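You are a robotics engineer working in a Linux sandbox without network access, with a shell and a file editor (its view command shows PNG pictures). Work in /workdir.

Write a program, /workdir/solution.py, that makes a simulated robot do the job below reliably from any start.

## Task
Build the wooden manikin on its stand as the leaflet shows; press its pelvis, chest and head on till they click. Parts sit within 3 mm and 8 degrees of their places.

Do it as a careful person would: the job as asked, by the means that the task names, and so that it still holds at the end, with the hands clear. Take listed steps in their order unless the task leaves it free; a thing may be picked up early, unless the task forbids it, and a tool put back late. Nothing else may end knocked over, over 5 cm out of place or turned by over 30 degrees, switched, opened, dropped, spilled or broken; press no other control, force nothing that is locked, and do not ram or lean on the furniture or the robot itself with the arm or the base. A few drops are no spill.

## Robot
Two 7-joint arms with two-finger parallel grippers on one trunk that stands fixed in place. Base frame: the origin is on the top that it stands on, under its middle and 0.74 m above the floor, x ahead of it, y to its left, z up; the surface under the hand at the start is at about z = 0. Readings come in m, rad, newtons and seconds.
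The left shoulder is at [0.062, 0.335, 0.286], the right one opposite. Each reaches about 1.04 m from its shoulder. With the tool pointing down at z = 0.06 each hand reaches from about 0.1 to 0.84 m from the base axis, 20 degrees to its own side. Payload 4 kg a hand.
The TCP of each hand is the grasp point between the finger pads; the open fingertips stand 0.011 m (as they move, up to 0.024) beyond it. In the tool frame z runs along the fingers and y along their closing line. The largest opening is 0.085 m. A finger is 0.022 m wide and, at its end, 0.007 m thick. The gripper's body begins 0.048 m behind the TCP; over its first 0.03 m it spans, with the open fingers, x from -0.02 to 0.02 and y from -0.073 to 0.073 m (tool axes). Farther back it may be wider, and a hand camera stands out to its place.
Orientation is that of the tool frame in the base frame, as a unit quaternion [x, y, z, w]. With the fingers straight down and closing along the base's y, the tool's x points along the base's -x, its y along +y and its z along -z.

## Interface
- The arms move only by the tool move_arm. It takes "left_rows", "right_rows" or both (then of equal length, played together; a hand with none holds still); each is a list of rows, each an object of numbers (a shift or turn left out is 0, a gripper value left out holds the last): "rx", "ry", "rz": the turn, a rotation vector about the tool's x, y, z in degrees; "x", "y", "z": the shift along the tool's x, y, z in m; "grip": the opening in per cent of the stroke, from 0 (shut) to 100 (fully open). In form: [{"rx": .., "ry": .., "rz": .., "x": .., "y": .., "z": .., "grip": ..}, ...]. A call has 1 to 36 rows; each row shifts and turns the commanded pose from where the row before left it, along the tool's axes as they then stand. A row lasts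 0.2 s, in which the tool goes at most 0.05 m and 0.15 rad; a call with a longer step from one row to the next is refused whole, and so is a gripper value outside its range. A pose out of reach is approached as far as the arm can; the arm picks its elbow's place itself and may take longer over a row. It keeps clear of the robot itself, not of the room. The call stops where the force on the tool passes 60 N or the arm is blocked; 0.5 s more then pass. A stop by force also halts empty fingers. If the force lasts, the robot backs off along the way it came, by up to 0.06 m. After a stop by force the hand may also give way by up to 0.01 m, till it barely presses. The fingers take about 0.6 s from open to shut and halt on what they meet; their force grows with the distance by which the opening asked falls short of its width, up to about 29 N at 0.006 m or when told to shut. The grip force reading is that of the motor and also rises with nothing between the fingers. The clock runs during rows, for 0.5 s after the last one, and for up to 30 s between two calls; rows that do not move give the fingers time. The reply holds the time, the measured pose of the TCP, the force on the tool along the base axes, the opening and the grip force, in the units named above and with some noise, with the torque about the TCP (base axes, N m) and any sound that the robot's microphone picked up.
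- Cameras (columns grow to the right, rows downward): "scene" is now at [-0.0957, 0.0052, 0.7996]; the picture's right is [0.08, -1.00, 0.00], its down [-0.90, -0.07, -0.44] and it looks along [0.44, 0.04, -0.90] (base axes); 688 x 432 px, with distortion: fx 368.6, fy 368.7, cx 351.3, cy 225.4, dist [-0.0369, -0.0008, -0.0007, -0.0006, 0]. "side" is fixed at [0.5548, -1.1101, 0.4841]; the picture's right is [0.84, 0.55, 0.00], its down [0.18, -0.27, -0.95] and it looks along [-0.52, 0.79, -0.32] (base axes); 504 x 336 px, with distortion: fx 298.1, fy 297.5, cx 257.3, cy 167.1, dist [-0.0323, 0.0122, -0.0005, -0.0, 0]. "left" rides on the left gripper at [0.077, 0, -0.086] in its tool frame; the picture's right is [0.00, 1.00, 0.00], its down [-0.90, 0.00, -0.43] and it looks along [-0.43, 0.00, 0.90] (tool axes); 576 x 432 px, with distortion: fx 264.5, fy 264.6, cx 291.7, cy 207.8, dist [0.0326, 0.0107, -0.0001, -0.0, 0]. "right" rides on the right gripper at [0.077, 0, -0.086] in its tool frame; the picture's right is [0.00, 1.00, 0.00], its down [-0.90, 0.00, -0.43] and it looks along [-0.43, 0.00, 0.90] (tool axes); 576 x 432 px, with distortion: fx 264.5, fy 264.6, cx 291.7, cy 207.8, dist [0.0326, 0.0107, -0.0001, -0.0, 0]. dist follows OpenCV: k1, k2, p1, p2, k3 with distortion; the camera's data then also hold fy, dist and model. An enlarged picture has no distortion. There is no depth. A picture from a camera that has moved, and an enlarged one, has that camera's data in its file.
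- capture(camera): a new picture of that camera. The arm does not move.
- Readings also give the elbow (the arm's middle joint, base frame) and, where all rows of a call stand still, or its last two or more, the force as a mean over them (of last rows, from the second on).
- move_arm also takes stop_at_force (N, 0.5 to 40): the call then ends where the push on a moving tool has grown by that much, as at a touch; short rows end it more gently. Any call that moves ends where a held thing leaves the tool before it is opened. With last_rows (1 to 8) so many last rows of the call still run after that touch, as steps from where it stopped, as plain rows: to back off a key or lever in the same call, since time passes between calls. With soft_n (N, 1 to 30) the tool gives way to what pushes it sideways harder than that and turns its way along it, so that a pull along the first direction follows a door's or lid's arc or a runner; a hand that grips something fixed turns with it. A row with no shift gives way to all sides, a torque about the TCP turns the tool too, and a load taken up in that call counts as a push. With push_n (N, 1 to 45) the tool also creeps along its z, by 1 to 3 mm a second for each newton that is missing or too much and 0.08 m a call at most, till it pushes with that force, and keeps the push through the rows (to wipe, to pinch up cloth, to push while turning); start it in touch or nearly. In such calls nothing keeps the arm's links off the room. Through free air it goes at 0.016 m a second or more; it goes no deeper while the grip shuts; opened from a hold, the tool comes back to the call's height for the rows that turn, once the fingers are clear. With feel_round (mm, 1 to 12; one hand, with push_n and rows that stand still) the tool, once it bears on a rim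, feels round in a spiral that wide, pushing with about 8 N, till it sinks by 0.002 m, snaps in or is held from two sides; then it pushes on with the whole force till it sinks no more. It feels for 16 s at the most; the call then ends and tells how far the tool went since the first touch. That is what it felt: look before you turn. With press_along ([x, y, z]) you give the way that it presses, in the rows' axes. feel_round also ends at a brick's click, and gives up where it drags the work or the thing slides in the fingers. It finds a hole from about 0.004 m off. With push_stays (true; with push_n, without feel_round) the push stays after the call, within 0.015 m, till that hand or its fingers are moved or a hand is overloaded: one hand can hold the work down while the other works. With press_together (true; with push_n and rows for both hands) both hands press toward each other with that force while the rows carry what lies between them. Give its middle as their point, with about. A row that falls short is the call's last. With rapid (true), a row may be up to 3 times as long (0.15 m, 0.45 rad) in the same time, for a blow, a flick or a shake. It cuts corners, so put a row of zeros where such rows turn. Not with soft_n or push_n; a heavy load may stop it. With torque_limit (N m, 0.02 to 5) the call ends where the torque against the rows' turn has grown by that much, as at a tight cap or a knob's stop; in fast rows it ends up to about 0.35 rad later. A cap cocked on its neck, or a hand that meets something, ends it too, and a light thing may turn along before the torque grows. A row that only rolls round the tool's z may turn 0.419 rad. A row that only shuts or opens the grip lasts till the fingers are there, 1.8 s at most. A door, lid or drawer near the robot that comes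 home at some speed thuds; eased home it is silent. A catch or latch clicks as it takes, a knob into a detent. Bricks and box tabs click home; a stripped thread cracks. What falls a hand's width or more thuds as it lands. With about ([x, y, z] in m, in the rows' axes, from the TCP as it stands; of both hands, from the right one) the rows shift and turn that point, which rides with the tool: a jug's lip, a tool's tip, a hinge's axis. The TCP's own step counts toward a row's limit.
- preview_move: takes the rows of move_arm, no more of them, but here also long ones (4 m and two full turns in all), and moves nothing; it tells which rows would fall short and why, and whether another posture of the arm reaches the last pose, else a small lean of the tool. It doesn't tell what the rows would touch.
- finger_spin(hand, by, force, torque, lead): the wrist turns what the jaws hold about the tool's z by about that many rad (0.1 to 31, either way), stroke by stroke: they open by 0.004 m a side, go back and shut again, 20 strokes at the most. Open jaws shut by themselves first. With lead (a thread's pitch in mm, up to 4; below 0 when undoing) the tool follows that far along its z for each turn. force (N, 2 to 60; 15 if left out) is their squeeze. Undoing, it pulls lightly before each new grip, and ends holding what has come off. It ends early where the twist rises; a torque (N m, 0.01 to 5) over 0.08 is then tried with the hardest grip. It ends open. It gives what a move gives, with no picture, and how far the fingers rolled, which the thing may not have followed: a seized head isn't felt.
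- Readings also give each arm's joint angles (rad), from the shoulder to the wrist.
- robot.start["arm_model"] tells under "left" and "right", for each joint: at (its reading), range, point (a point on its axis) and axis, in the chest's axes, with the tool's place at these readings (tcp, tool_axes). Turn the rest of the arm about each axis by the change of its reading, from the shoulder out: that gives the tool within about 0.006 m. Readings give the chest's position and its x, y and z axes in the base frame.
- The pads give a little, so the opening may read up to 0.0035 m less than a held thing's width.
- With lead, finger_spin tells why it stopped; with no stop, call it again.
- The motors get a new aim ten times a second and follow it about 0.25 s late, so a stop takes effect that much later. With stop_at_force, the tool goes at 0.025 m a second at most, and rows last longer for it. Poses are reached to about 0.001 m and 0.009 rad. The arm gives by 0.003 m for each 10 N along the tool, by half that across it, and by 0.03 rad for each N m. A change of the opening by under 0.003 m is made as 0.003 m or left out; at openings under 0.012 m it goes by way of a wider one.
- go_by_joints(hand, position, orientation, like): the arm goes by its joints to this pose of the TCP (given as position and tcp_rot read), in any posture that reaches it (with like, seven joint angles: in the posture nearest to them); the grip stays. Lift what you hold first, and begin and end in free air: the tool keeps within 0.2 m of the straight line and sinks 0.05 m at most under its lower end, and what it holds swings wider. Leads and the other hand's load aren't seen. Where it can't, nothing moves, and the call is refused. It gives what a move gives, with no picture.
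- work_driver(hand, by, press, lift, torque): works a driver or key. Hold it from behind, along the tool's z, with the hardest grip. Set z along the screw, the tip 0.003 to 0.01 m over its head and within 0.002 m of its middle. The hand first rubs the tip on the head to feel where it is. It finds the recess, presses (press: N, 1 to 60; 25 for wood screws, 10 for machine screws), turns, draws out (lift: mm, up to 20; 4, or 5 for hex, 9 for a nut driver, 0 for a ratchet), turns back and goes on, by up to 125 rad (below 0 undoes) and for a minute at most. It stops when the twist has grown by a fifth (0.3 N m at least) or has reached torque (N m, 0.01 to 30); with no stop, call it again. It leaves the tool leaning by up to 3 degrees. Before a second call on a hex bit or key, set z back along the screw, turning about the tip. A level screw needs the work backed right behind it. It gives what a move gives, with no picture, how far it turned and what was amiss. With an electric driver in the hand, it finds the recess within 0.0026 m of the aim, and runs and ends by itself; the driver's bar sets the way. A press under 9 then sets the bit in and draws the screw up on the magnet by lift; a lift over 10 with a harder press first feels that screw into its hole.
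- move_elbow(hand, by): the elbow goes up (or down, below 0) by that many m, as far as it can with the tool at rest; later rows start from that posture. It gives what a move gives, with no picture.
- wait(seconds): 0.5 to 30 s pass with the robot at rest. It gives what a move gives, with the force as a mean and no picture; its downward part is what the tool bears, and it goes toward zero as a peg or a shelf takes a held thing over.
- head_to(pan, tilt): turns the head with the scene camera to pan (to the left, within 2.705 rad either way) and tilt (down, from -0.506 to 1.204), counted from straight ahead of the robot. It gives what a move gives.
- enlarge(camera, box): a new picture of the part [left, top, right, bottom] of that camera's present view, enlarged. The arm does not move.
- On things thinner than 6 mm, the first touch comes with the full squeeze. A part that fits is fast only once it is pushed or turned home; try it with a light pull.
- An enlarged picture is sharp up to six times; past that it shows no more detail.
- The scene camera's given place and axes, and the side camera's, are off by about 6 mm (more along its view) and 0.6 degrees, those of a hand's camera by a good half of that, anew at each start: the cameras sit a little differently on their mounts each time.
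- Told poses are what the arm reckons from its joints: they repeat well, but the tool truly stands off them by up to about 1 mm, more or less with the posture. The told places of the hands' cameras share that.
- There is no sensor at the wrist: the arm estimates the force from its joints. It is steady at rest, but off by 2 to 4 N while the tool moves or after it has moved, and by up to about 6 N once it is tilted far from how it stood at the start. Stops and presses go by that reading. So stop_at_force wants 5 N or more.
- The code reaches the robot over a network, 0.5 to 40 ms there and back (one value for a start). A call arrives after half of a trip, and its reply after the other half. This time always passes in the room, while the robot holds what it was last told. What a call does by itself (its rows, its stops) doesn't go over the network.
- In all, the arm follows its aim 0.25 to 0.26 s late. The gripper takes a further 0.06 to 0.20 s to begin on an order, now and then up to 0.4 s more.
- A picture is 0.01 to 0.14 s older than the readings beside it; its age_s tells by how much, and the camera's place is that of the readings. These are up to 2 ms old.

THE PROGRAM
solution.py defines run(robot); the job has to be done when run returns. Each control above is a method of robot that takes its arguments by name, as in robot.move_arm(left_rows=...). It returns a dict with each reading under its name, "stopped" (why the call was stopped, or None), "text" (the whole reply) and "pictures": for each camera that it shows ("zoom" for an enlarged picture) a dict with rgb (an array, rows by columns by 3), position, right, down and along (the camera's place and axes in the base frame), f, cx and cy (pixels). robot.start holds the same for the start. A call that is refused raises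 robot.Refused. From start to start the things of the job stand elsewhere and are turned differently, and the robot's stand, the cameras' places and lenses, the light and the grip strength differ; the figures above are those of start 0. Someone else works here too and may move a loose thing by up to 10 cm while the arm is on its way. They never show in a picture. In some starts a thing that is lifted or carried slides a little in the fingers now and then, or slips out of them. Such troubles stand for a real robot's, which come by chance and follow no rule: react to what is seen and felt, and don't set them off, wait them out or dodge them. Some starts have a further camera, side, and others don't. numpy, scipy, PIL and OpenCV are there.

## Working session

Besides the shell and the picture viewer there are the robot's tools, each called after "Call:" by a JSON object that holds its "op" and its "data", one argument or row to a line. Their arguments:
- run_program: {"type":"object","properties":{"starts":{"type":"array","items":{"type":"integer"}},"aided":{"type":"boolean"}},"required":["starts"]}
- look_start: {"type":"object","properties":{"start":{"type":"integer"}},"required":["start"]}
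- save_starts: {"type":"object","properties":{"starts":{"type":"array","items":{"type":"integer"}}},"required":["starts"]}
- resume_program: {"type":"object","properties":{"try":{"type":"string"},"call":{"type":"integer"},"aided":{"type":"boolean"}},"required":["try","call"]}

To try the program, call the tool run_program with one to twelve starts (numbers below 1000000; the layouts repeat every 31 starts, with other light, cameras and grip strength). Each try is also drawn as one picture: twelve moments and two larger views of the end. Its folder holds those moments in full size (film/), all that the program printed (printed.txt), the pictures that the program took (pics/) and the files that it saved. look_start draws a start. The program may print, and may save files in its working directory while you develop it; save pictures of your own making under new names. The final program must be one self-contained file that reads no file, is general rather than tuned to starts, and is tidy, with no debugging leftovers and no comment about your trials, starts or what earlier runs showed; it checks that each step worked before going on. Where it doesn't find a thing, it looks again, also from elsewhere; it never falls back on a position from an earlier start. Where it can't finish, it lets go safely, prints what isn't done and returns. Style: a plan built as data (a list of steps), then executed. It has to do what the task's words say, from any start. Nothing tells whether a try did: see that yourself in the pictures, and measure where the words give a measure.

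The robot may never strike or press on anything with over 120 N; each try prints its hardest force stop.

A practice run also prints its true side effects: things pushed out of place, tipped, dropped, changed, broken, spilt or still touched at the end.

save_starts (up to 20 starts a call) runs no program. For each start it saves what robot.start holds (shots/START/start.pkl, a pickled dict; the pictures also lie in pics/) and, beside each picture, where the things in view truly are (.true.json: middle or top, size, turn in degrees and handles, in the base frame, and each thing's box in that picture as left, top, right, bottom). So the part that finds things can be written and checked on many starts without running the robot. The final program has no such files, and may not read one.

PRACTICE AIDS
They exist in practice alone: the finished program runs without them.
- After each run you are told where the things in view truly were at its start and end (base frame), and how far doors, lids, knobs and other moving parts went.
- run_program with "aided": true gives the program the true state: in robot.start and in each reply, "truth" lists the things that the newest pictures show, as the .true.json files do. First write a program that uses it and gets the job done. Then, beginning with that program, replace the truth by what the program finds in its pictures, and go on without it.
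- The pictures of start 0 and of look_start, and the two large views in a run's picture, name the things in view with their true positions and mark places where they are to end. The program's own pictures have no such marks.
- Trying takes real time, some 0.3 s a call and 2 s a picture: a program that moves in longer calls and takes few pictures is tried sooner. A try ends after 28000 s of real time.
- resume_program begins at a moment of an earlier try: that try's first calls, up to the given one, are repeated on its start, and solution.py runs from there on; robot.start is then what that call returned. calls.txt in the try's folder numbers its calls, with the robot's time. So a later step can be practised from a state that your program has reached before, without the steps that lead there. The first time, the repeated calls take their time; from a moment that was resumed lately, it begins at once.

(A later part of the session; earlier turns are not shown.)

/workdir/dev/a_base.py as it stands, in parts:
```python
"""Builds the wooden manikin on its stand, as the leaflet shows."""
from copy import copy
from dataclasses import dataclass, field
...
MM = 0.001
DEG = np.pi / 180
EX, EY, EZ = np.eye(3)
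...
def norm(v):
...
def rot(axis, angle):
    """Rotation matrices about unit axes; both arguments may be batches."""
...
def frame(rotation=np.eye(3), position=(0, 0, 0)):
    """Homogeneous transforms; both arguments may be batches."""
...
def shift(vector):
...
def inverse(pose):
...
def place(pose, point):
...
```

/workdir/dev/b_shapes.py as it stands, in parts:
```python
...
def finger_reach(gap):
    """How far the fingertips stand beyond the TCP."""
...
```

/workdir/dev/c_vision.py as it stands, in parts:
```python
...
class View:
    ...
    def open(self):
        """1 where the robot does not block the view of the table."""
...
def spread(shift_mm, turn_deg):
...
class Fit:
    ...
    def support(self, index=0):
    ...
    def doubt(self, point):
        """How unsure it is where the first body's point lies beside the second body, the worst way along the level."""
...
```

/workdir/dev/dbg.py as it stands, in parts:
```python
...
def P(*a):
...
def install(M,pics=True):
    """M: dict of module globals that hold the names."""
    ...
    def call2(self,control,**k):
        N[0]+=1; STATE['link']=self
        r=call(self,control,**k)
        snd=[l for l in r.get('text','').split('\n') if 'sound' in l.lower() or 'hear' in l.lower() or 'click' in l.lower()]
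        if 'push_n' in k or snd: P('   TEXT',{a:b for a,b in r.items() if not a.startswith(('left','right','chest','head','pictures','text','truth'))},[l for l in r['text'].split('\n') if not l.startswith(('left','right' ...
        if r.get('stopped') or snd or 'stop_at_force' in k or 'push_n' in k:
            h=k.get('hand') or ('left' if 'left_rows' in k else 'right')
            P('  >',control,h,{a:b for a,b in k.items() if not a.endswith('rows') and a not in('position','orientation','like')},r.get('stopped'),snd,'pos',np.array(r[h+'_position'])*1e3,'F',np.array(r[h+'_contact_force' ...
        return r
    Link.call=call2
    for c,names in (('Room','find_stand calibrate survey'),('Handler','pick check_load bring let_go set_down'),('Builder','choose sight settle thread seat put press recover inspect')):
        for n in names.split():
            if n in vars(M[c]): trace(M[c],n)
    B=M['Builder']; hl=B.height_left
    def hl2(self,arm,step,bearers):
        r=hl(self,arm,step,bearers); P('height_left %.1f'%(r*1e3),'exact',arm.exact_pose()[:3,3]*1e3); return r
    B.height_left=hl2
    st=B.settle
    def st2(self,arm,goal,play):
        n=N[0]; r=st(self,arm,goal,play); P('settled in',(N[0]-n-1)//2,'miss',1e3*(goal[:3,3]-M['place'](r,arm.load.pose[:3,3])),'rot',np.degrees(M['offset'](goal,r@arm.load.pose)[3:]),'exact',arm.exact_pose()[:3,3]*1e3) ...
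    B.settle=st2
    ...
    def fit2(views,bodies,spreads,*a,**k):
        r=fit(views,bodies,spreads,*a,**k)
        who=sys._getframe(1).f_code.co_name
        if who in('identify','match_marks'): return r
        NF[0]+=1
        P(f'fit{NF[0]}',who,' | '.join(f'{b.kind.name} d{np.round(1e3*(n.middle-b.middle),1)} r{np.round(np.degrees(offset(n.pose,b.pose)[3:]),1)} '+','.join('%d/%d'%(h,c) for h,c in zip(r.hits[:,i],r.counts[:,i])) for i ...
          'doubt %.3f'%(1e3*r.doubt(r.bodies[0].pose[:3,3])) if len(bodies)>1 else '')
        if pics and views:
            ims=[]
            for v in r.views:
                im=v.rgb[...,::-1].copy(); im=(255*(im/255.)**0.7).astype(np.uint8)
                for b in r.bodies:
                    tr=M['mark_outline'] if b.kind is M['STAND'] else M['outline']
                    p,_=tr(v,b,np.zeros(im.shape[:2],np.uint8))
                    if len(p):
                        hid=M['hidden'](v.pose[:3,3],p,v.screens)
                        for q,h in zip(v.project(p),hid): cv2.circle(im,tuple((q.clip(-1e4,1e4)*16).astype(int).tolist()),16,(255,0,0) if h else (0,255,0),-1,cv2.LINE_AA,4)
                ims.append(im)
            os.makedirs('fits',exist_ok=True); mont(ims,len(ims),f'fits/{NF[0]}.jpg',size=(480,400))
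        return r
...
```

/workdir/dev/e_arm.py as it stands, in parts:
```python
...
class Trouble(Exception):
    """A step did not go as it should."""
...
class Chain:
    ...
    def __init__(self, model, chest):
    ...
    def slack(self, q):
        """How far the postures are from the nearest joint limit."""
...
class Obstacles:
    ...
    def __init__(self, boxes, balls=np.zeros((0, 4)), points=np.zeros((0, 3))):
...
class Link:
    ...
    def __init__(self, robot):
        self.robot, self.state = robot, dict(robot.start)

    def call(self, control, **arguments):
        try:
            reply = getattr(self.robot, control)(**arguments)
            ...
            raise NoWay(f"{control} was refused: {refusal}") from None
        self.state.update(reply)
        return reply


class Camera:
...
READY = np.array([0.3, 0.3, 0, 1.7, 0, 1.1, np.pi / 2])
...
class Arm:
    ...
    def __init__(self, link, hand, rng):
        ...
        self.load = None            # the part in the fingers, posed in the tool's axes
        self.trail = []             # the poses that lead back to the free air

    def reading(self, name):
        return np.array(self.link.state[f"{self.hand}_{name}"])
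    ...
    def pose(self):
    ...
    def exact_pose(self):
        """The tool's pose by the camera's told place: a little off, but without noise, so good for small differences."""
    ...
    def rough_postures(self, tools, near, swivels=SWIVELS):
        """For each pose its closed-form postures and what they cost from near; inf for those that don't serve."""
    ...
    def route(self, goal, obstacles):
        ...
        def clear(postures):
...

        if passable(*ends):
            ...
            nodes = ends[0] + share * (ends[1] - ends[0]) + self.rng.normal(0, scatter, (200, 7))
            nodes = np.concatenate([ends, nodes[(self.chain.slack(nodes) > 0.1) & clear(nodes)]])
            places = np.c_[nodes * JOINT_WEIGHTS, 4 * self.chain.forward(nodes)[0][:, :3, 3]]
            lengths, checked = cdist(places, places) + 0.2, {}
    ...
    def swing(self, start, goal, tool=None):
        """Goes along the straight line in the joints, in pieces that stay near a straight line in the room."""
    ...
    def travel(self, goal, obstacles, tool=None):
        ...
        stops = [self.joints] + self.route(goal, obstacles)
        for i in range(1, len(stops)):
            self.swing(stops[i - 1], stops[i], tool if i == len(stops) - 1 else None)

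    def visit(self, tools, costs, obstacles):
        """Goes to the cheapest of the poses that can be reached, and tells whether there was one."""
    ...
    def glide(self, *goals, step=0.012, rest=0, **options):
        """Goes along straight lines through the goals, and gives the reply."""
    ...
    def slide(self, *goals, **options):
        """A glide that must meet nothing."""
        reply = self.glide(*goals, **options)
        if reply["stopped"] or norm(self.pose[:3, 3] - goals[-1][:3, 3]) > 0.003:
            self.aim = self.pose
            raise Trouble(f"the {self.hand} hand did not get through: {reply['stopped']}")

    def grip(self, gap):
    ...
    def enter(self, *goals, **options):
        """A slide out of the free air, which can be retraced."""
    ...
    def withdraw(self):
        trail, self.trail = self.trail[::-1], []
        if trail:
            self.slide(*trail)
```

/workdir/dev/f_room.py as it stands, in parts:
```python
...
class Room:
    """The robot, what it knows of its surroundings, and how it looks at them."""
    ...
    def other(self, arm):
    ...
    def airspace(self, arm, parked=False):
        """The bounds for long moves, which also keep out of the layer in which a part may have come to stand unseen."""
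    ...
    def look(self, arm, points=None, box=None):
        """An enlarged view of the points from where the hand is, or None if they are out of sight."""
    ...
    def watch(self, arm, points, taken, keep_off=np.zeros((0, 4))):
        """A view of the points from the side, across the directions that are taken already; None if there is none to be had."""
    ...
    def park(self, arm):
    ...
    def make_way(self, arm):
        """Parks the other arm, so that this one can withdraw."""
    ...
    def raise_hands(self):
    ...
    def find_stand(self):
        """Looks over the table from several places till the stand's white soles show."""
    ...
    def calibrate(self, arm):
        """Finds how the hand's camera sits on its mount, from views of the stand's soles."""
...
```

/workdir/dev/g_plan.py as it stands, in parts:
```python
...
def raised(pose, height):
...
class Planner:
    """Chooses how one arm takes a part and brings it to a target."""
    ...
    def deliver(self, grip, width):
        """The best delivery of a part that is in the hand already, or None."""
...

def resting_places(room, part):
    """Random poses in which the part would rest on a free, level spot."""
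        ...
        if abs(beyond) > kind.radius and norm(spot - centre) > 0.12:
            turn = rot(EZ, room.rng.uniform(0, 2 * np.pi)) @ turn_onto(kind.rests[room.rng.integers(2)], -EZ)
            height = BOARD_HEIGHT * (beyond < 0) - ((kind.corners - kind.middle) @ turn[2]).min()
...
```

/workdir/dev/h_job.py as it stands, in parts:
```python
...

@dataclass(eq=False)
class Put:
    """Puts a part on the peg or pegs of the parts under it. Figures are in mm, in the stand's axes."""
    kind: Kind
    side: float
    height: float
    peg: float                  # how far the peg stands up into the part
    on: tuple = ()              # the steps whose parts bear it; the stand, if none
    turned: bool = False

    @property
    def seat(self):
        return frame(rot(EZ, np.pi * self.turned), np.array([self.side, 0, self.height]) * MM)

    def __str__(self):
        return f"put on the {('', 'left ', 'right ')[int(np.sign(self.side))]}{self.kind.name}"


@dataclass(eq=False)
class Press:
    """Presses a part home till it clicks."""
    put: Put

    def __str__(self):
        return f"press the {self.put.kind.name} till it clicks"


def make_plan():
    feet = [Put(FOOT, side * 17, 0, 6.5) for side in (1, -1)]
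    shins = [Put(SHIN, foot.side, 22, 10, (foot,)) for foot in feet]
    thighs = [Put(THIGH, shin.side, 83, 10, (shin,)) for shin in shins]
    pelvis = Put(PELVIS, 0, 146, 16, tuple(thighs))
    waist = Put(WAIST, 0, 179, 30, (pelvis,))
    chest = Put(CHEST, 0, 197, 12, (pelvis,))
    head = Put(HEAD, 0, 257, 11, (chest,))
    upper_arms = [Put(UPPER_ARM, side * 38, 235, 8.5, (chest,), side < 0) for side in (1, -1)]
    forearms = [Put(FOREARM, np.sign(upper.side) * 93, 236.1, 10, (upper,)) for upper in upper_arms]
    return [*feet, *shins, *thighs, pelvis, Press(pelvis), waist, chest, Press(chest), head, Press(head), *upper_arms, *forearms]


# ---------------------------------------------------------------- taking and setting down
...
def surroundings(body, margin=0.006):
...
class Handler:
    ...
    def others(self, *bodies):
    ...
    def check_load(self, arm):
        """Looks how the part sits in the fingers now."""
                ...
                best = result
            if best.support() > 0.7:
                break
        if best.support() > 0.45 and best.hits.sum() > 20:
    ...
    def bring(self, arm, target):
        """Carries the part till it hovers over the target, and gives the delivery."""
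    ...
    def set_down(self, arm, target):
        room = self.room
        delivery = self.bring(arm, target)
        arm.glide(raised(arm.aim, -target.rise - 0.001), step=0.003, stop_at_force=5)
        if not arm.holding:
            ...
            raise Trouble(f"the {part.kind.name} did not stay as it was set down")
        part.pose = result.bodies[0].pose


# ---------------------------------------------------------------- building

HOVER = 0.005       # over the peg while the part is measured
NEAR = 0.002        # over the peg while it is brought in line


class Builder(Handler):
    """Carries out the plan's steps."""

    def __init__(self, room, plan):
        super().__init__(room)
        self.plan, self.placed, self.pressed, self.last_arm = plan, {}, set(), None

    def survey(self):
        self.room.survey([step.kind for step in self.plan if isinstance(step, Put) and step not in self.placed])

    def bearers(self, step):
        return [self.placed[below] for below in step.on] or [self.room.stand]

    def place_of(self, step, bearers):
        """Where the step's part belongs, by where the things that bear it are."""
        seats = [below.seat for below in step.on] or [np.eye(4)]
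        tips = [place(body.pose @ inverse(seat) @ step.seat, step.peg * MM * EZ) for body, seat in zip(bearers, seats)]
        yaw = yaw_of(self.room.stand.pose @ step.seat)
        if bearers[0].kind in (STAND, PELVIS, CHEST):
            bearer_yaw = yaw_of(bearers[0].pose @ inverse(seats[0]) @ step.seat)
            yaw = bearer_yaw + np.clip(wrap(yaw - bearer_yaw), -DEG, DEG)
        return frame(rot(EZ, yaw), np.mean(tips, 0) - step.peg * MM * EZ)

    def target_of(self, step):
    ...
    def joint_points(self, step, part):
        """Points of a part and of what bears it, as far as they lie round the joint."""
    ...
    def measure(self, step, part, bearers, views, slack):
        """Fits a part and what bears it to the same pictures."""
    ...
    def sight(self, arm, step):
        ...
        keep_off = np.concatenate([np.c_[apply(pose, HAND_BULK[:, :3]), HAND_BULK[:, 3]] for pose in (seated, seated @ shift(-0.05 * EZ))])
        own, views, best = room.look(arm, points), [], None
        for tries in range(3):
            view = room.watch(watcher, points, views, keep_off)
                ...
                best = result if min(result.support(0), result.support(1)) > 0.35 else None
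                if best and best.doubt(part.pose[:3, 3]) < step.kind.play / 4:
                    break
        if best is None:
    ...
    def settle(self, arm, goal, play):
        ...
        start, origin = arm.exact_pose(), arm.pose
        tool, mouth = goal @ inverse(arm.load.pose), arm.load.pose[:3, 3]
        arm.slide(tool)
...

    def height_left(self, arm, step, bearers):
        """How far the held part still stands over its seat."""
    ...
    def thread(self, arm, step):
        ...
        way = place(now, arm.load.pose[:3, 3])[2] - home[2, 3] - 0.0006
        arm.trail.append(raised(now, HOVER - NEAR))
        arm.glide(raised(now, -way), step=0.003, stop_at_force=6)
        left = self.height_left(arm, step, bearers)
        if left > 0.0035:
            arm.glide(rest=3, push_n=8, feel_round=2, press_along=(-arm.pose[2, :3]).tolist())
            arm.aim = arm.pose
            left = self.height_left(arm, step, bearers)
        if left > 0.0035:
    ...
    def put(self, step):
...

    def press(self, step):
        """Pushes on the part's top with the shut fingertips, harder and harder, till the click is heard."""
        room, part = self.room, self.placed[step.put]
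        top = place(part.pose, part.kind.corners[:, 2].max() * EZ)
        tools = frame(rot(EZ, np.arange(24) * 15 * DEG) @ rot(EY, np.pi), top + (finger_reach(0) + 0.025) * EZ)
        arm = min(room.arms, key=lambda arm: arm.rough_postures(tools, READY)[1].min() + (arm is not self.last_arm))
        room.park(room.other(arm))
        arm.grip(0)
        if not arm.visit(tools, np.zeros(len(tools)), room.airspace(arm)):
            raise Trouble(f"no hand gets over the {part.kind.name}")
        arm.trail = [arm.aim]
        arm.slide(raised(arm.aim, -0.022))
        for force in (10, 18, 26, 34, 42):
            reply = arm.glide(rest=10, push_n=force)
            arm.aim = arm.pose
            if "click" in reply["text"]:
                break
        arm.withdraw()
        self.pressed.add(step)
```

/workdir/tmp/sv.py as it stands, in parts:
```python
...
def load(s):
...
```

View /workdir/tmp/m.png

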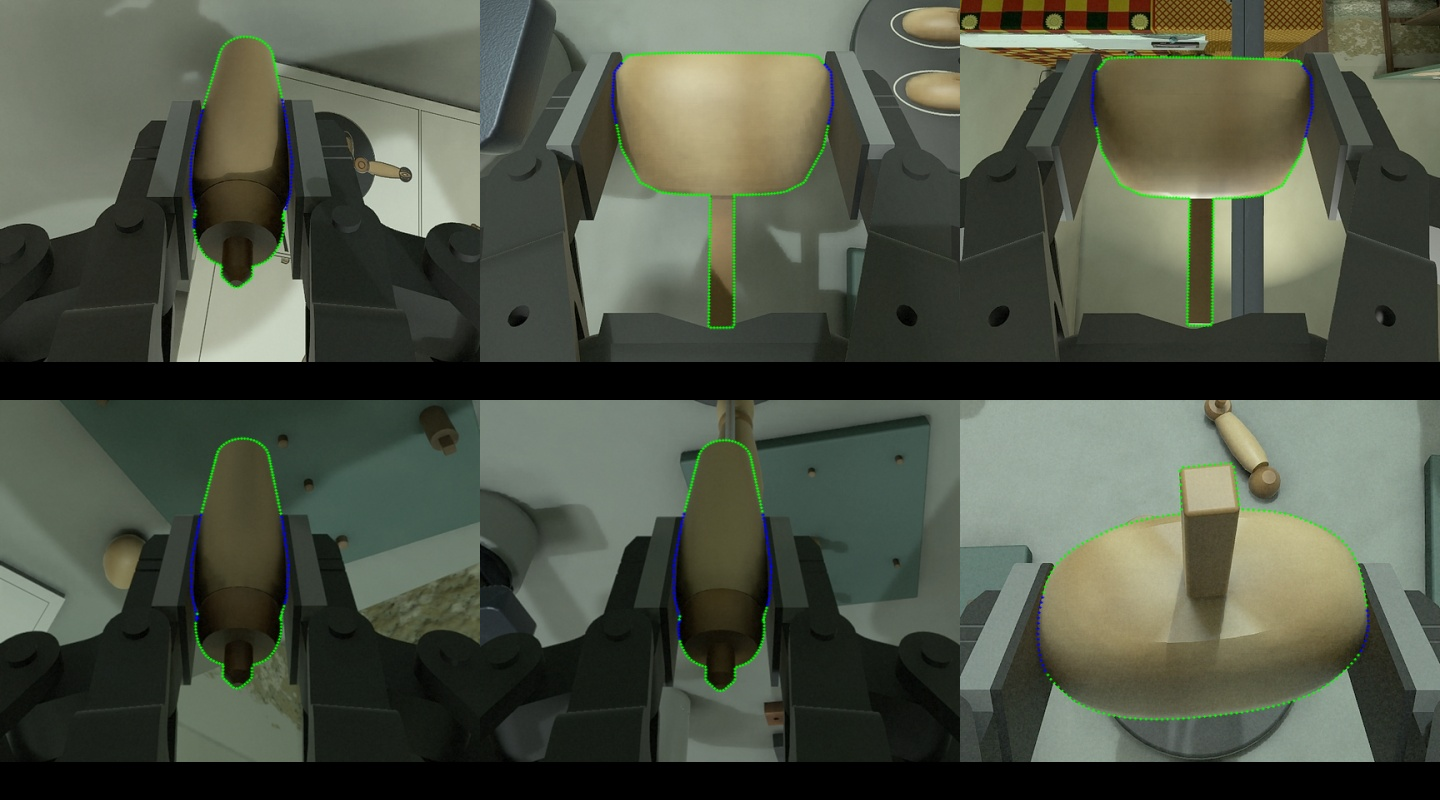

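```bash
cd /workdir/dev; python - <<'E'
s=open('e_arm.py').read()
s=s.replace('''        self.robot, self.state = robot, dict(robot.start)
''','''        self.robot, self.state = robot, dict(robot.start)
        self.clicks = 0
''')
s=s.replace('''        self.state.update(reply)
        return reply
''','''        self.state.update(reply)
        self.clicks += any(sound in str(reply.get("heard")) for sound in ("snap", "click"))
        return reply
''')
s=s.replace('''        self.trail = []             # the poses that lead back to the free air
''','''        self.trail = []             # the poses that lead back to the free air
        self.stops = []             # the postures that it has come through
''')
s=s.replace('''            nodes = np.concatenate([ends, nodes[(self.chain.slack(nodes) > 0.1) & clear(nodes)]])
''','''            nodes = np.concatenate([ends, np.reshape(self.stops[-12:], (-1, 7)), nodes[(self.chain.slack(nodes) > 0.1) & clear(nodes)]])
''')
s=s.replace('''        for i in range(1, len(stops)):
            self.swing(''','''        for i in range(1, len(stops)):
            self.stops.append(stops[i - 1])
            self.swing(''')
s=s.replace('''        reply = self.glide(*goals, **options)
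        if reply["stopped"] or norm(self.pose[:3, 3] - goals[-1][:3, 3]) > 0.003:
            self.aim = self.pose
            raise Trouble(f"the {self.hand} hand did not get through: {reply['stopped']}")
''','''        for way in (goals, goals[-1:]):
            reply = self.glide(*way, **options)
            if not reply["stopped"] and norm(self.pose[:3, 3] - goals[-1][:3, 3]) < 0.003:
                return
            self.aim = self.pose
            if reply["stopped"] or norm(self.force) > 12:
                break
        raise Trouble(f"the {self.hand} hand did not get through: {reply['stopped']}")

    def push(self, force, **options):
        """Bears down with so many newtons, and then eases off."""
        self.glide(rest=10, push_n=force, **options)
        self.aim = self.pose
''')
s=s.replace('''        trail, self.trail = self.trail[::-1], []
        if trail:
            self.slide(*trail)
''','''        while self.trail:
            self.slide(self.trail[-1])
            self.trail.pop()
''')
s=s.replace('"""Bears down with so many newtons, and then eases off."""','"""Bears on what the hand touches with so many newtons."""')
open('e_arm.py','w').write(s)

s=open('g_plan.py').read()
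s=s.replace('''def resting_places(room, part):''','''def resting_places(room, part, ways=2):''').replace("kind.rests[room.rng.integers(2)]","kind.rests[room.rng.integers(min(ways, len(kind.rests)))]")
open('g_plan.py','w').write(s)

s=open('h_job.py').read()
a=s.index('@dataclass(eq=False)\nclass Put'); b=s.index('def make_plan')
s=s[:a]+'''@dataclass(eq=False)
class Put:
    """Puts a part on the peg or pegs of the parts under it. Figures are in mm, in the stand's axes."""
    kind: Kind
    side: float
    height: float
    peg: float                  # how far the peg stands up into the part
    on: tuple = ()              # the steps whose parts bear it; the stand, if none
    turned: bool = False

    @property
    def seat(self):
        return frame(rot(EZ, np.pi * self.turned), np.array([self.side, 0, self.height]) * MM)

    def do(self, builder):
        return builder.put(self)

    def __str__(self):
        return f"put on the {('', 'left ', 'right ')[int(np.sign(self.side))]}{self.kind.name}"


@dataclass(eq=False)
class Press:
    """Presses a part home till it clicks."""
    put: Put

    def do(self, builder):
        return builder.press(self.put)

    def __str__(self):
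        return f"press the {self.put.kind.name} till it clicks"


@dataclass(eq=False)
class Chore:
    """A step that handles no part."""
    words: str
    do: callable

    def __str__(self):
        return self.words


'''+s[b:]
s=s.replace('''    return [*feet, *shins, *thighs, pelvis, Press(pelvis), waist, chest, Press(chest), head, Press(head), *upper_arms, *forearms]
''','''    return [Chore("find the stand", Builder.get_ready), Chore("find the parts", Builder.survey),
            *feet, *shins, *thighs, pelvis, Press(pelvis), waist, chest, Press(chest), head, Press(head), *upper_arms, *forearms,
            Chore("look the figure over", Builder.inspect), Chore("take the hands away", Builder.leave)]
''')
s=s.replace("            if best.support() > 0.7:\n","            if best.support() > 0.6:\n")
s=s.replace('''        part.pose = result.bodies[0].pose


# -''','''        part.pose = result.bodies[0].pose

    def put_aside(self, arm):
        """Sets the held part down on any free spot."""
        self.check_load(arm)
        for _, rest in zip(range(300), resting_places(self.room, arm.carried, 9)):
            delivery = Planner(self.room, arm, arm.carried, rest, parked=False).deliver(arm.load.pose, arm.gap + 0.001)
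            if delivery is not None and delivery.cost < 5:
                return self.set_down(arm, rest)
        raise Trouble(f"there is no place to set the {arm.load.kind.name} down")

    def free_hands(self):
        """Takes the hands back into the free air, and empties them."""
        for arm in self.room.arms:
            if not arm.holding:
                arm.load = None
            if arm.trail:
                self.room.make_way(arm)
                arm.withdraw()
        for arm in self.room.arms:
            if arm.holding:
                self.room.park(self.room.other(arm))
                self.put_aside(arm)


# -''')
a=s.index('    def __init__(self, room, plan):'); b=s.index('    def bearers(self')
s=s[:a]+'''    def __init__(self, room, plan):
        super().__init__(room)
        self.plan, self.done = plan, set()
        self.placed = {}            # for each step the part that it has put on
        self.clicks = {}            # for each such step how many clicks were heard before it

    def pending(self):
        return [step for step in self.plan if step not in self.done]

    def get_ready(self):
        room = self.room
        room.raise_hands()
        room.find_stand()
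        for arm in sorted(room.arms, key=lambda arm: -norm(arm.chain.shoulder - room.stand.middle)):
            room.calibrate(arm)

    def survey(self):
        self.room.survey([step.kind for step in self.plan if isinstance(step, Put) and step not in self.placed])

'''+s[b:]
s=s.replace('''                if best and best.doubt(part.pose[:3, 3]) < step.kind.play / 4:
''','''                if best and best.doubt(peg) < 0.0001 + step.kind.play / 5:
''')
s=s.replace('''        own, views, best = room.look(arm, points), [], None
''','''        peg = place(room.stand.pose, (np.array([step.on[0].side if len(step.on) > 1 else step.side, 0, step.height + step.peg])) * MM)
        own, views, best = room.look(arm, points), [], None
''')
a=s.index('        tool, mouth = goal @'); b=s.index('    def height_left')
s=s[:a]+'''        aim, mouth, detour = goal @ inverse(arm.load.pose), arm.load.pose[:3, 3], []
        for tries in range(25):
            arm.slide(*detour, aim)
            now = arm.exact_pose()
            now = frame(now[:3, :3] @ start[:3, :3].T @ origin[:3, :3], origin[:3, 3] + now[:3, 3] - start[:3, 3])
            miss = (goal[:3, 3] - place(now, mouth)) * (1, 1, 0)
            off = np.abs(miss) > play * (0.4 + 0.02 * tries)
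            if not off.any():
                break
            aim = shift(0.4 * miss * off) @ aim
            detour = [shift(off * self.room.rng.uniform(0.0012, 0.003, 3) * self.room.rng.choice((-1, 1), 3)) @ aim]
        return now

'''+s[b:]
s=s.replace('''        arm.trail.append(raised(now, HOVER - NEAR))
        arm.glide(raised(now, -way), step=0.003, stop_at_force=6)
''','''        arm.trail.append(raised(arm.aim, HOVER - NEAR))
        arm.glide(raised(arm.aim, -way), step=0.003, stop_at_force=6)
''')
s=s.replace('''            arm.glide(rest=3, push_n=8, feel_round=2, press_along=(-arm.pose[2, :3]).tolist())
            arm.aim = arm.pose
''','''            arm.push(8, feel_round=2, press_along=(-arm.pose[2, :3]).tolist())
''')
s=s.replace('''        delivery = self.bring(arm, target)
        threaded''','''        self.clicks[step] = room.link.clicks
        delivery = self.bring(arm, target)
        threaded''')
a=s.index('    def press(self')
s=s[:a]+'''    def press(self, step):
        """Pushes on the part's top with the shut fingertips, harder and harder, till the click is heard."""
        room, part = self.room, self.placed[step]
        top = place(part.pose, part.kind.corners[:, 2].max() * EZ)
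        tools = frame(rot(EZ, np.arange(24) * 15 * DEG) @ rot(EY, np.pi), top + (finger_reach(0) + 0.03) * EZ)
        for arm in sorted(room.arms, key=lambda arm: arm.rough_postures(tools, READY)[1].min()):
            room.park(room.other(arm))
            arm.grip(0)
            if arm.visit(tools, np.zeros(len(tools)), room.airspace(arm)):
                break
        else:
            raise Trouble(f"no hand gets over the {part.kind.name}")
        arm.enter(raised(arm.aim, -0.027))
        for force in (12, 20, 28, 36, 44):
            arm.push(force)
            if room.link.clicks > self.clicks[step]:
                break
        arm.withdraw()
        views = filter(None, [room.look(arm, surroundings(part))])
        if room.link.clicks == self.clicks[step]:
            views = [*views, room.watch(arm, surroundings(part), [])]
            seen, *bearers = self.measure(step, part, self.bearers(step), views, spread((0.5, 0.5, 2), 2)).bodies
            if seen.pose[2, 3] - self.place_of(step, bearers)[2, 3] > 0.0006:
                raise Trouble(f"the {part.kind.name} does not click")
        part.pose[2, 3] = self.place_of(step, self.bearers(step))[2, 3]

    def inspect(self):
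        """Looks at the figure from two sides, and takes up again the steps whose parts are not in their places."""
        room, views = self.room, []
        points = np.concatenate([surroundings(body) for body in room.built])
        for arm in room.arms:
            room.park(room.other(arm))
            views += filter(None, [room.watch(arm, points, views)])
        if not views:
            raise Trouble("the figure cannot be seen")
        amiss = []
        for step, part in list(self.placed.items()):
            result = fit(views, [part], [spread(2, 3)], self.others(part), 0.003)
            if result.counts.sum() > 30 and result.support() < 0.35 or any(below in amiss for below in step.on):
                amiss.append(step)
                room.built.remove(self.placed.pop(step))
        self.done -= {step for step in self.plan if getattr(step, "put", step) in amiss}
        if amiss:
            raise Trouble("not in place: " + ", ".join(step.kind.name for step in amiss))

    def leave(self):
        for arm in self.room.arms:
            self.room.park(arm)

    def recover(self):
        """After a trouble: frees the hands and looks at everything anew."""
        self.free_hands()
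        if self.placed:
            self.inspect()
        if self.plan[1] in self.done:
            self.survey()

    def give_up(self):
        """Sets down what is held if that can be done, and says what is left."""
        for action in (self.free_hands, self.free_hands, self.leave):
            try:
                action()
            except Trouble as trouble:
                print(f"While letting go: {trouble}.")
        print("Not done: " + "; ".join(str(step) for step in self.pending()) + ".")

    def work(self):
        troubles, upset = Counter(), False
        while self.pending():
            step = self.pending()[0]
            try:
                if upset:
                    self.recover()
                    upset = False
                else:
                    step.do(self)
                    self.done.add(step)
            except Trouble as trouble:
                print(f"Trouble at '{step}': {trouble}.")
                troubles[step] += 1
                upset = True
                if troubles[step] > PATIENCE:
                    return self.give_up()
        print("The manikin is built.")


def run(robot):
    Builder(Room(robot), make_plan()).work()
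'''
s=s.replace('''NEAR = 0.002        # over the peg while it is brought in line
''','''NEAR = 0.002        # over the peg while it is brought in line
PATIENCE = 6        # troubles that one step may have
''')
s=s.replace('''        views = filter(None, [room.look(arm, surroundings(part))])
        if room.link.clicks == self.clicks[step]:
            views = [*views, room.watch(arm, surroundings(part), [])]
''','''        if room.link.clicks == self.clicks[step]:
            views = [room.watch(arm, self.joint_points(step, part), [])]
''')
open('h_job.py','w').write(s)
s=open('a_base.py').read()
s=s.replace("from copy import copy","from collections import Counter\nfrom copy import copy")
open('a_base.py','w').write(s)
s=open('dbg.py').read()
s=s.replace("        if 'push_n' in k or snd: P(","        if 'feel_round' in k: P(")
s=s.replace("if 'sound' in l.lower() or 'hear' in l.lower() or 'click' in l.lower()","if 'heard' in l.lower()")
s=s.replace("'pick check_load bring let_go set_down'","'pick check_load bring let_go set_down put_aside free_hands'")
s=s.replace("(N[0]-n-1)//2","(N[0]-n-1)//2-1")
s=s.replace("        NF[0]+=1\n","        if who=='check_load' and sys._getframe(1).f_locals['best'] is not None and r.support()<sys._getframe(1).f_locals['best'].support()+0.05: return r\n        NF[0]+=1\n")
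open('dbg.py','w').write(s)
E
cat > ../solution.py <<'E'
import sys
sys.path.insert(0,'/workdir/dev')
import h_job, dbg
dbg.install(vars(h_job))
def run(robot):
    try: h_job.run(robot)
    except Exception as e:
        import traceback; dbg.P('CRASH',traceback.format_exc()); print('CRASH',repr(e))
    dbg.P('END')
E
cd ..; python -c "import solution"; free -m
```

```text
               total        used        free      shared  buff/cache   available
Mem:            3984         352        3518          13         338        3632
Swap:              0           0           0
```

Call:
{"op": "run_program", "data": {
  "starts": [1,4,2,3]
}}

```text
start 1: the program ran to its end; ended at 1540 s after 879 calls; force stops 0; side effects: none; picture: runs/014_start1/film.png
truly, at the start (base frame, m): manikin foot middle [0.163, 0.123, 0.016], turned -94.0 degrees; manikin shin middle [0.174, 0.264, 0.036], turned 56.0 degrees; manikin thigh middle [0.213, 0.222, 0.05], turned 73.0 degrees; manikin foot middle [0.168, -0.261, 0.016], turned -32.0 degrees; manikin shin middle [0.121, 0.199, 0.036], turned -40.0 degrees; manikin thigh middle [0.435, -0.176, 0.036], turned 158.0 degrees; manikin waist middle [0.427, 0.192, 0.009], turned -45.0 degrees; manikin upper arm middle [0.409, 0.337, 0.008], turned 9.0 degrees; manikin forearm middle [0.281, -0.153, 0.052], turned -90.0 degrees; manikin upper arm middle [0.158, -0.15, 0.008], turned -42.0 degrees; manikin forearm middle [0.281, -0.223, 0.052], turned -90.0 degrees; manikin pelvis middle [0.14, -0.027, 0.013], turned 6.0 degrees; manikin chest middle [0.417, -0.27, 0.017], turned -128.0 degrees; manikin head middle [0.438, 0.059, 0.014], turned 89.0 degrees; manikin leaflet middle [0.584, 0.053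, 0.133], turned -87.0 degrees; peg board middle [0.283, -0.15, 0.021], turned -90.0 degrees
truly, at the end (base frame, m): manikin foot middle [0.24, 0.058, 0.026], turned -91.0 degrees; manikin shin middle [0.25, 0.057, 0.067], turned -179.0 degrees; manikin thigh middle [0.249, 0.057, 0.128], turned 172.0 degrees; manikin foot middle [0.24, 0.024, 0.026], turned -90.0 degrees; manikin shin middle [0.249, 0.023, 0.067], turned -7.0 degrees; manikin thigh middle [0.249, 0.023, 0.128], turned -91.0 degrees; manikin waist middle [0.25, 0.041, 0.198], turned -1.0 degrees; manikin upper arm middle [0.248, -0.024, 0.245], turned -91.0 degrees; manikin forearm middle [0.251, 0.136, 0.281], turned -90.0 degrees; manikin upper arm middle [0.251, 0.106, 0.245], turned 89.0 degrees; manikin forearm middle [0.247, -0.055, 0.281], turned -91.0 degrees; manikin pelvis middle [0.249, 0.041, 0.188], turned -91.0 degrees; manikin chest middle [0.249, 0.041, 0.243], turned -91.0 degrees; manikin head middle [0.249, 0.041, 0.289], turned 32.0 degrees; acrylic pane middle [0.33, -0.63, 0.053], turned -90.0 degrees; frame base middle [0.235, -0.65, 0.073], turned -90.0 degrees
Trouble at 'put on the right foot': the foot does not lie as it seemed to.
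Trouble at 'put on the chest': the left hand did not get through: stopped in row 5 (left hand): the held thing left the tool; the commanded pose is now the measured one.
The manikin is built.

start 4: the program ran to its end; ended at 1304 s after 753 calls; force stops 0; side effects: mk arm1 is still touched; picture: runs/014_start4/film.png
truly, at the start (base frame, m): manikin foot middle [0.16, 0.02, 0.016], turned -153.0 degrees; manikin shin middle [0.127, -0.038, 0.036], turned -107.0 degrees; manikin thigh middle [0.234, 0.293, 0.05], turned -178.0 degrees; manikin foot middle [0.246, -0.206, 0.016], turned 113.0 degrees; manikin shin middle [0.413, -0.024, 0.036], turned 36.0 degrees; manikin thigh middle [0.406, 0.263, 0.036], turned 113.0 degrees; manikin waist middle [0.293, 0.376, 0.023], turned 55.0 degrees; manikin upper arm middle [0.132, 0.17, 0.008], turned -154.0 degrees; manikin forearm middle [0.281, -0.053, 0.052], turned -90.0 degrees; manikin upper arm middle [0.203, -0.115, 0.022], turned -105.0 degrees; manikin forearm middle [0.281, -0.123, 0.052], turned -90.0 degrees; manikin pelvis middle [0.142, 0.453, 0.013], turned 137.0 degrees; manikin chest middle [0.433, 0.166, 0.017], turned -59.0 degrees; manikin head middle [0.389, 0.369, 0.014], turned -61.0 degrees; manikin leaflet middle [0.577, 0.177, 0.133], turned -85.0 degrees; peg board middle [0.283, -0.05, 0.021], turned -90.0 degrees
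truly, at the end (base frame, m): manikin foot middle [0.241, 0.157, 0.026], turned -91.0 degrees; manikin shin middle [0.25, 0.157, 0.067], turned -82.0 degrees; manikin thigh middle [0.251, 0.157, 0.128], turned -95.0 degrees; manikin foot middle [0.241, 0.123, 0.026], turned -91.0 degrees; manikin shin middle [0.25, 0.122, 0.067], turned 104.0 degrees; manikin thigh middle [0.251, 0.123, 0.128], turned 137.0 degrees; manikin waist middle [0.25, 0.14, 0.198], turned 57.0 degrees; manikin upper arm middle [0.132, 0.17, 0.008], turned -154.0 degrees; manikin forearm middle [0.281, -0.053, 0.052], turned -90.0 degrees; manikin upper arm middle [0.195, 0.659, 0.387], turned -23.0 degrees; manikin forearm middle [0.281, -0.123, 0.052], turned -90.0 degrees; manikin pelvis middle [0.25, 0.14, 0.188], turned 90.0 degrees; manikin chest middle [0.25, 0.14, 0.243], turned -90.0 degrees; manikin head middle [0.25, 0.14, 0.289], turned 176.0 degrees; frame side middle [0.297, -0.71, 0.051], turned 0.0 degrees; frame side middle [0.297, -0.775, 0.051], turned 0.0 degrees
Trouble at 'put on the pelvis': go_by_joints was refused: it found no way there; nothing moved.
Trouble at 'put on the pelvis': go_by_joints was refused: it found no way there; nothing moved.
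Trouble at 'put on the pelvis': go_by_joints was refused: it found no way there; nothing moved.
Trouble at 'put on the pelvis': the pelvis cannot be brought to its place as it is held.
Trouble at 'put on the left upper arm': the upper arm cannot be brought to its place as it is held.
Trouble at 'put on the left upper arm': there is no place to set the upper arm down.
Trouble at 'put on the left upper arm': there is no place to set the upper arm down.
Trouble at 'put on the left upper arm': there is no place to set the upper arm down.
Trouble at 'put on the left upper arm': there is no place to set the upper arm down.
Trouble at 'put on the left upper arm': there is no place to set the upper arm down.
Trouble at 'put on the left upper arm': there is no place to set the upper arm down.
While letting go: there is no place to set the upper arm down.
While letting go: there is no place to set the upper arm down.
Not done: put on the left upper arm; put on the right upper arm; put on the left forearm; put on the right forearm; look the figure over; take the hands away.

start 2: the program ran to its end; ended at 1293 s after 583 calls; force stops 0; side effects: mk waist is still touched; picture: runs/014_start2/film.png
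truly, at the start (base frame, m): manikin foot middle [0.09, 0.259, 0.016], turned 91.0 degrees; manikin shin middle [0.123, 0.095, 0.014], turned -81.0 degrees; manikin thigh middle [0.115, 0.063, 0.036], turned -9.0 degrees; manikin foot middle [0.336, -0.095, 0.007], turned -81.0 degrees; manikin shin middle [0.396, -0.034, 0.036], turned 34.0 degrees; manikin thigh middle [0.114, -0.242, 0.036], turned -38.0 degrees; manikin waist middle [0.129, 0.215, 0.009], turned 137.0 degrees; manikin upper arm middle [0.142, 0.308, 0.014], turned 106.0 degrees; manikin forearm middle [0.236, -0.244, 0.052], turned -88.0 degrees; manikin upper arm middle [0.192, -0.337, 0.021], turned 93.0 degrees; manikin forearm middle [0.238, -0.314, 0.052], turned -88.0 degrees; manikin pelvis middle [0.199, 0.257, 0.027], turned -37.0 degrees; manikin chest middle [0.38, -0.305, 0.017], turned -10.0 degrees; manikin head middle [0.39, 0.138, 0.014], turned 74.0 degrees; manikin leaflet middle [0.542, 0.011, 0.133], turned -88.0 degrees; ball and cone sketch middle [0.36, -0.68, 0.053], turned -90.0 degrees
truly, at the end (base frame, m): manikin foot middle [0.19, -0.027, 0.026], turned -90.0 degrees; manikin shin middle [0.392, -0.176, 0.01], turned 75.0 degrees; manikin thigh middle [0.281, -0.231, 0.05], turned -58.0 degrees; manikin foot middle [0.191, 0.007, 0.026], turned -91.0 degrees; manikin shin middle [0.421, -0.075, 0.036], turned -16.0 degrees; manikin thigh middle [0.114, -0.242, 0.036], turned -38.0 degrees; manikin waist middle [0.187, 0.662, 0.393], turned -87.0 degrees; manikin upper arm middle [0.142, 0.308, 0.014], turned 106.0 degrees; manikin forearm middle [0.236, -0.244, 0.052], turned -88.0 degrees; manikin upper arm middle [0.192, -0.337, 0.021], turned 93.0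 degrees; manikin forearm middle [0.238, -0.314, 0.052], turned -88.0 degrees; manikin pelvis middle [0.199, 0.257, 0.027], turned -37.0 degrees; manikin chest middle [0.38, -0.305, 0.017], turned -10.0 degrees; manikin head middle [0.39, 0.138, 0.014], turned 74.0 degrees; acrylic pane middle [0.28, -0.68, 0.053], turned -90.0 degrees; window mount middle [0.32, -0.68, 0.053], turned -90.0 degrees
Trouble at 'put on the left foot': the foot cannot be brought to its place as it is held.
Trouble at 'put on the left foot': the foot does not lie as it seemed to.
Trouble at 'put on the right foot': the right hand did not get through: None.
Trouble at 'put on the right foot': the waist did not stay as it was set down.
Trouble at 'put on the right foot': the waist cannot be brought to its place as it is held.
Trouble at 'put on the right foot': there is no place to set the waist down.
Trouble at 'put on the right foot': there is no place to set the waist down.
Trouble at 'put on the right foot': there is no place to set the waist down.
Trouble at 'put on the right foot': there is no place to set the waist down.
While letting go: there is no place to set the waist down.
While letting go: there is no place to set the waist down.
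Not done: put on the right foot; put on the left shin; put on the right shin; put on the left thigh; put on the right thigh; put on the pelvis; press the pelvis till it clicks; put on the waist; put on the chest; press the chest till it clicks; put on the head; press the head till it clicks; put on the left upper arm; put on the right upper arm; put on the left forearm; put on the right forearm; look the figure over; take the hands away.

start 3: the program ran to its end; ended at 1708 s after 1067 calls; force stops 0; side effects: mk forearm0 is still touched; picture: runs/014_start3/film.png
truly, at the start (base frame, m): manikin foot middle [0.361, 0.556, 0.016], turned -101.0 degrees; manikin shin middle [0.396, 0.814, 0.036], turned -78.0 degrees; manikin thigh middle [0.425, 0.38, 0.036], turned 95.0 degrees; manikin foot middle [0.428, 0.647, 0.016], turned -143.0 degrees; manikin shin middle [0.437, 0.316, 0.036], turned -104.0 degrees; manikin thigh middle [0.227, 0.298, 0.05], turned 167.0 degrees; manikin waist middle [0.163, 0.587, 0.009], turned 111.0 degrees; manikin upper arm middle [0.311, 0.718, 0.022], turned 78.0 degrees; manikin forearm middle [0.265, 0.296, 0.052], turned -84.0 degrees; manikin upper arm middle [0.408, 0.481, 0.008], turned 148.0 degrees; manikin forearm middle [0.272, 0.226, 0.052], turned -84.0 degrees; manikin pelvis middle [0.147, 0.664, 0.013], turned 2.0 degrees; manikin chest middle [0.339, 0.223, 0.031], turned -105.0 degrees; manikin head middle [0.159, 0.784, 0.014], turned 131.0 degrees; manikin leaflet middle [0.61, 0.588, 0.133], turned -94.0 degrees; window mount middle [0.37, -0.13, 0.053], turned -90.0 degrees
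truly, at the end (base frame, m): manikin foot middle [0.24, 0.523, 0.026], turned -91.0 degrees; manikin shin middle [0.25, 0.557, 0.067], turned 134.0 degrees; manikin thigh middle [0.25, 0.523, 0.128], turned 94.0 degrees; manikin foot middle [0.24, 0.557, 0.026], turned -89.0 degrees; manikin shin middle [0.25, 0.523, 0.067], turned -94.0 degrees; manikin thigh middle [0.25, 0.557, 0.128], turned -137.0 degrees; manikin waist middle [0.251, 0.54, 0.198], turned 69.0 degrees; manikin upper arm middle [0.25, 0.605, 0.245], turned 90.0 degrees; manikin forearm middle [0.209, -0.653, 0.394], turned -64.0 degrees; manikin upper arm middle [0.25, 0.475, 0.245], turned -90.0 degrees; manikin forearm middle [0.255, 0.507, 0.016], turned 138.0 degrees; manikin pelvis middle [0.25, 0.54, 0.188], turned 90.0 degrees; manikin chest middle [0.25, 0.54, 0.243], turned -90.0 degrees; manikin head middle [0.25, 0.54, 0.289], turned -179.0 degrees; peg board middle [0.29, 0.734, 0.021], turned -92.0 degrees; manikin stand middle [0.25, 0.54, 0.086], turned -90.0 degrees
Trouble at 'put on the right foot': the foot cannot be brought to its place as it is held.
Trouble at 'put on the right thigh': the left hand did not get through: stopped in row 4 (left hand): the held thing left the tool; the commanded pose is now the measured one.
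Trouble at 'put on the left forearm': the forearm did not stay on its peg.
Trouble at 'put on the left forearm': not in place: upper arm, forearm.
Trouble at 'put on the left upper arm': no hand can take the upper arm.
Trouble at 'put on the left forearm': the forearm cannot be brought to its place as it is held.
Trouble at 'put on the left forearm': there is no place to set the forearm down.
Trouble at 'put on the left forearm': there is no place to set the forearm down.
Trouble at 'put on the left forearm': there is no place to set the forearm down.
Trouble at 'put on the left forearm': there is no place to set the forearm down.
While letting go: there is no place to set the forearm down.
While letting go: there is no place to set the forearm down.
Not done: put on the left forearm; put on the right forearm; look the figure over; take the hands away.
```

```bash
cd /workdir; cat > tmp/lg.sh <<'E'
#!/bin/bash
# lg.sh run_start [before] : context of troubles
grep -v "^.\{12\} *\(check_load\|choose\|let_go\|settle \|sight\|free_hands\)" runs/$1/log.txt | cut -c1-${3:-210} | grep -B${2:-5} "!!\|CRASH" | uniq -s 12
E
chmod +x tmp/lg.sh; tmp/lg.sh 014_start1 4; echo ======; tmp/lg.sh 014_start4 5 | head -50
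```

```text
   96 c116    fit7 measure foot d[ 0.1 -0.1  0. ] r[ 0.1 -0.3  0.7] 134/138,120/121 | stand d[-0.2  0.1  0.1] r[0.  0.1 0. ] 96/102,115/115 doubt 0.115
   99 c120  put put on the right foot
  100 c120   pick G(right foot@[162.89 122.41  15.99] w5.8 gap10.8 cost5.0 z[ 0.55 -0.16 -0.82] rise12)
  105 c130    fit8 pick foot d[ 0.2  0.2 -0.1] r[-0.   0.   0.3] 139/139,0/136 
  105 c130    !! Trouble the foot does not lie as it seemed to
--
  389 c498   pick G(left chest@[ 417.97 -270.73   15.91] w49.5 gap63.5 cost1.9 z[ 0.36 -0.22 -0.91] rise17)
  392 c504    fit60 pick chest d[-0.9  0.1  0.4] r[-0.3 -0.3  0.1] 349/364,308/335 
  393 c506      > move_arm left {'stop_at_force': 8} None [] pos [ 434.9 -284.8   26.3] F [-2.  -2.3  1.6]
  395 c509      > move_arm left {} stopped in row 5 (left hand): the held thing left the tool; the commanded pose is now the measured one [] pos [ 435.3 -284.8   89.9] F [-2.  -1.3  1.4]
  395 c509    !! Trouble the left hand did not get through: stopped in row 5 (left hand): the held thing left the tool; the commanded pose is now the measured one
======
  275 c371    fit41 pick pelvis d[-0.1 -0.4  0.7] r[0.6 1.  0.1] 248/281,226/272 
  276 c373      > move_arm left {'stop_at_force': 8} None [] pos [132.1 443.7  24.5] F [-0.1  1.1  1.1]
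  278 c377     fit42 check_load pelvis d[ 0.5  0.  -0.4] r[ 0.3 -0.5  0.2] 211/218 
  278 c377   seat left put on the pelvis 
  278 c377    bring left 
  278 c378     !! NoWay go_by_joints was refused: it found no way there; nothing moved
--
  278 c378  recover
  278 c378    put_aside left
  279 c379      fit43 check_load pelvis d[ 0.1 -0.  -0.1] r[ 0. -0.  0.] 211/218 
  279 c379     set_down left 
  279 c379      bring left 
  287 c382       !! NoWay go_by_joints was refused: it found no way there; nothing moved
--
  287 c382  recover
  287 c382    put_aside left
  287 c383      fit44 check_load pelvis d[ 0.  -0.1 -0.1] r[-0.4  0.1 -0.5] 143/217 
  288 c383     set_down left 
  288 c383      bring left 
  288 c384       !! NoWay go_by_joints was refused: it found no way there; nothing moved
--
  343 c450     fit55 check_load pelvis d[ 0.7  0.1 -0.4] r[ 1.1 -0.5  0.1] 225/233 
  343 c450   seat left put on the pelvis 
  343 c450    bring left 
  347 c453      fit56 check_load pelvis d[ 0.2 -0.  -0.2] r[-0.9 -0.3 -0.8] 114/235 
  347 c453      fit57 check_load pelvis d[ 2.2 -0.1 -3.6] r[-0.6 -7.7 -0.1] 129/240 
  348 c453     !! Trouble the pelvis cannot be brought to its place as it is held
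--
  555 c739      fit97 check_load upper arm d[-0.6  0.   2.3] r[-0.  -4.3 -0.3] 72/112 
  556 c741      fit98 check_load upper arm d[-0.2  0.3  0.2] r[ 0.6 -0.2 -1.5] 42/113 
  556 c741      fit99 check_load upper arm d[ 1.3 -0.  -5.3] r[-0.8  4.2  0.1] 57/114 
  558 c743      fit100 check_load upper arm d[ 0.4  0.  -0.6] r[ 0.1  1.2 -0.1] 69/115 
  558 c743      fit101 check_load upper arm d[ 1.6 -0.  -4.7] r[ 0.1 10.2  0.2] 75/111 
  558 c743     !! Trouble the upper arm cannot be brought to its place as it is held
  558 c743  recover
  558 c743    put_aside left
  558 c744      fit102 check_load upper arm d[ 0.3 -0.1  0.2] r[-0.4  0.5  0.2] 80/114 
  562 c744     !! Trouble there is no place to set the upper arm down
  562 c744  recover
  562 c744    put_aside left
  564 c745      fit103 check_load upper arm d[ 0.  -0.1  0.2] r[-0.5 -0.3  0. ] 81/115 
  568 c745     !! Trouble there is no place to set the upper arm down
  568 c745  recover
  568 c745    put_aside left
  569 c746      fit104 check_load upper arm d[-0. -0. -0.] r[ 0.   0.  -0.1] 78/115 
  574 c746     !! Trouble there is no place to set the upper arm down
  574 c746  recover
  574 c746    put_aside left
  575 c747      fit105 check_load upper arm d[ 0.1 -0.  -0.1] r[-0.4  0.3 -0. ] 79/113 
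  580 c747     !! Trouble there is no place to set the upper arm down
```

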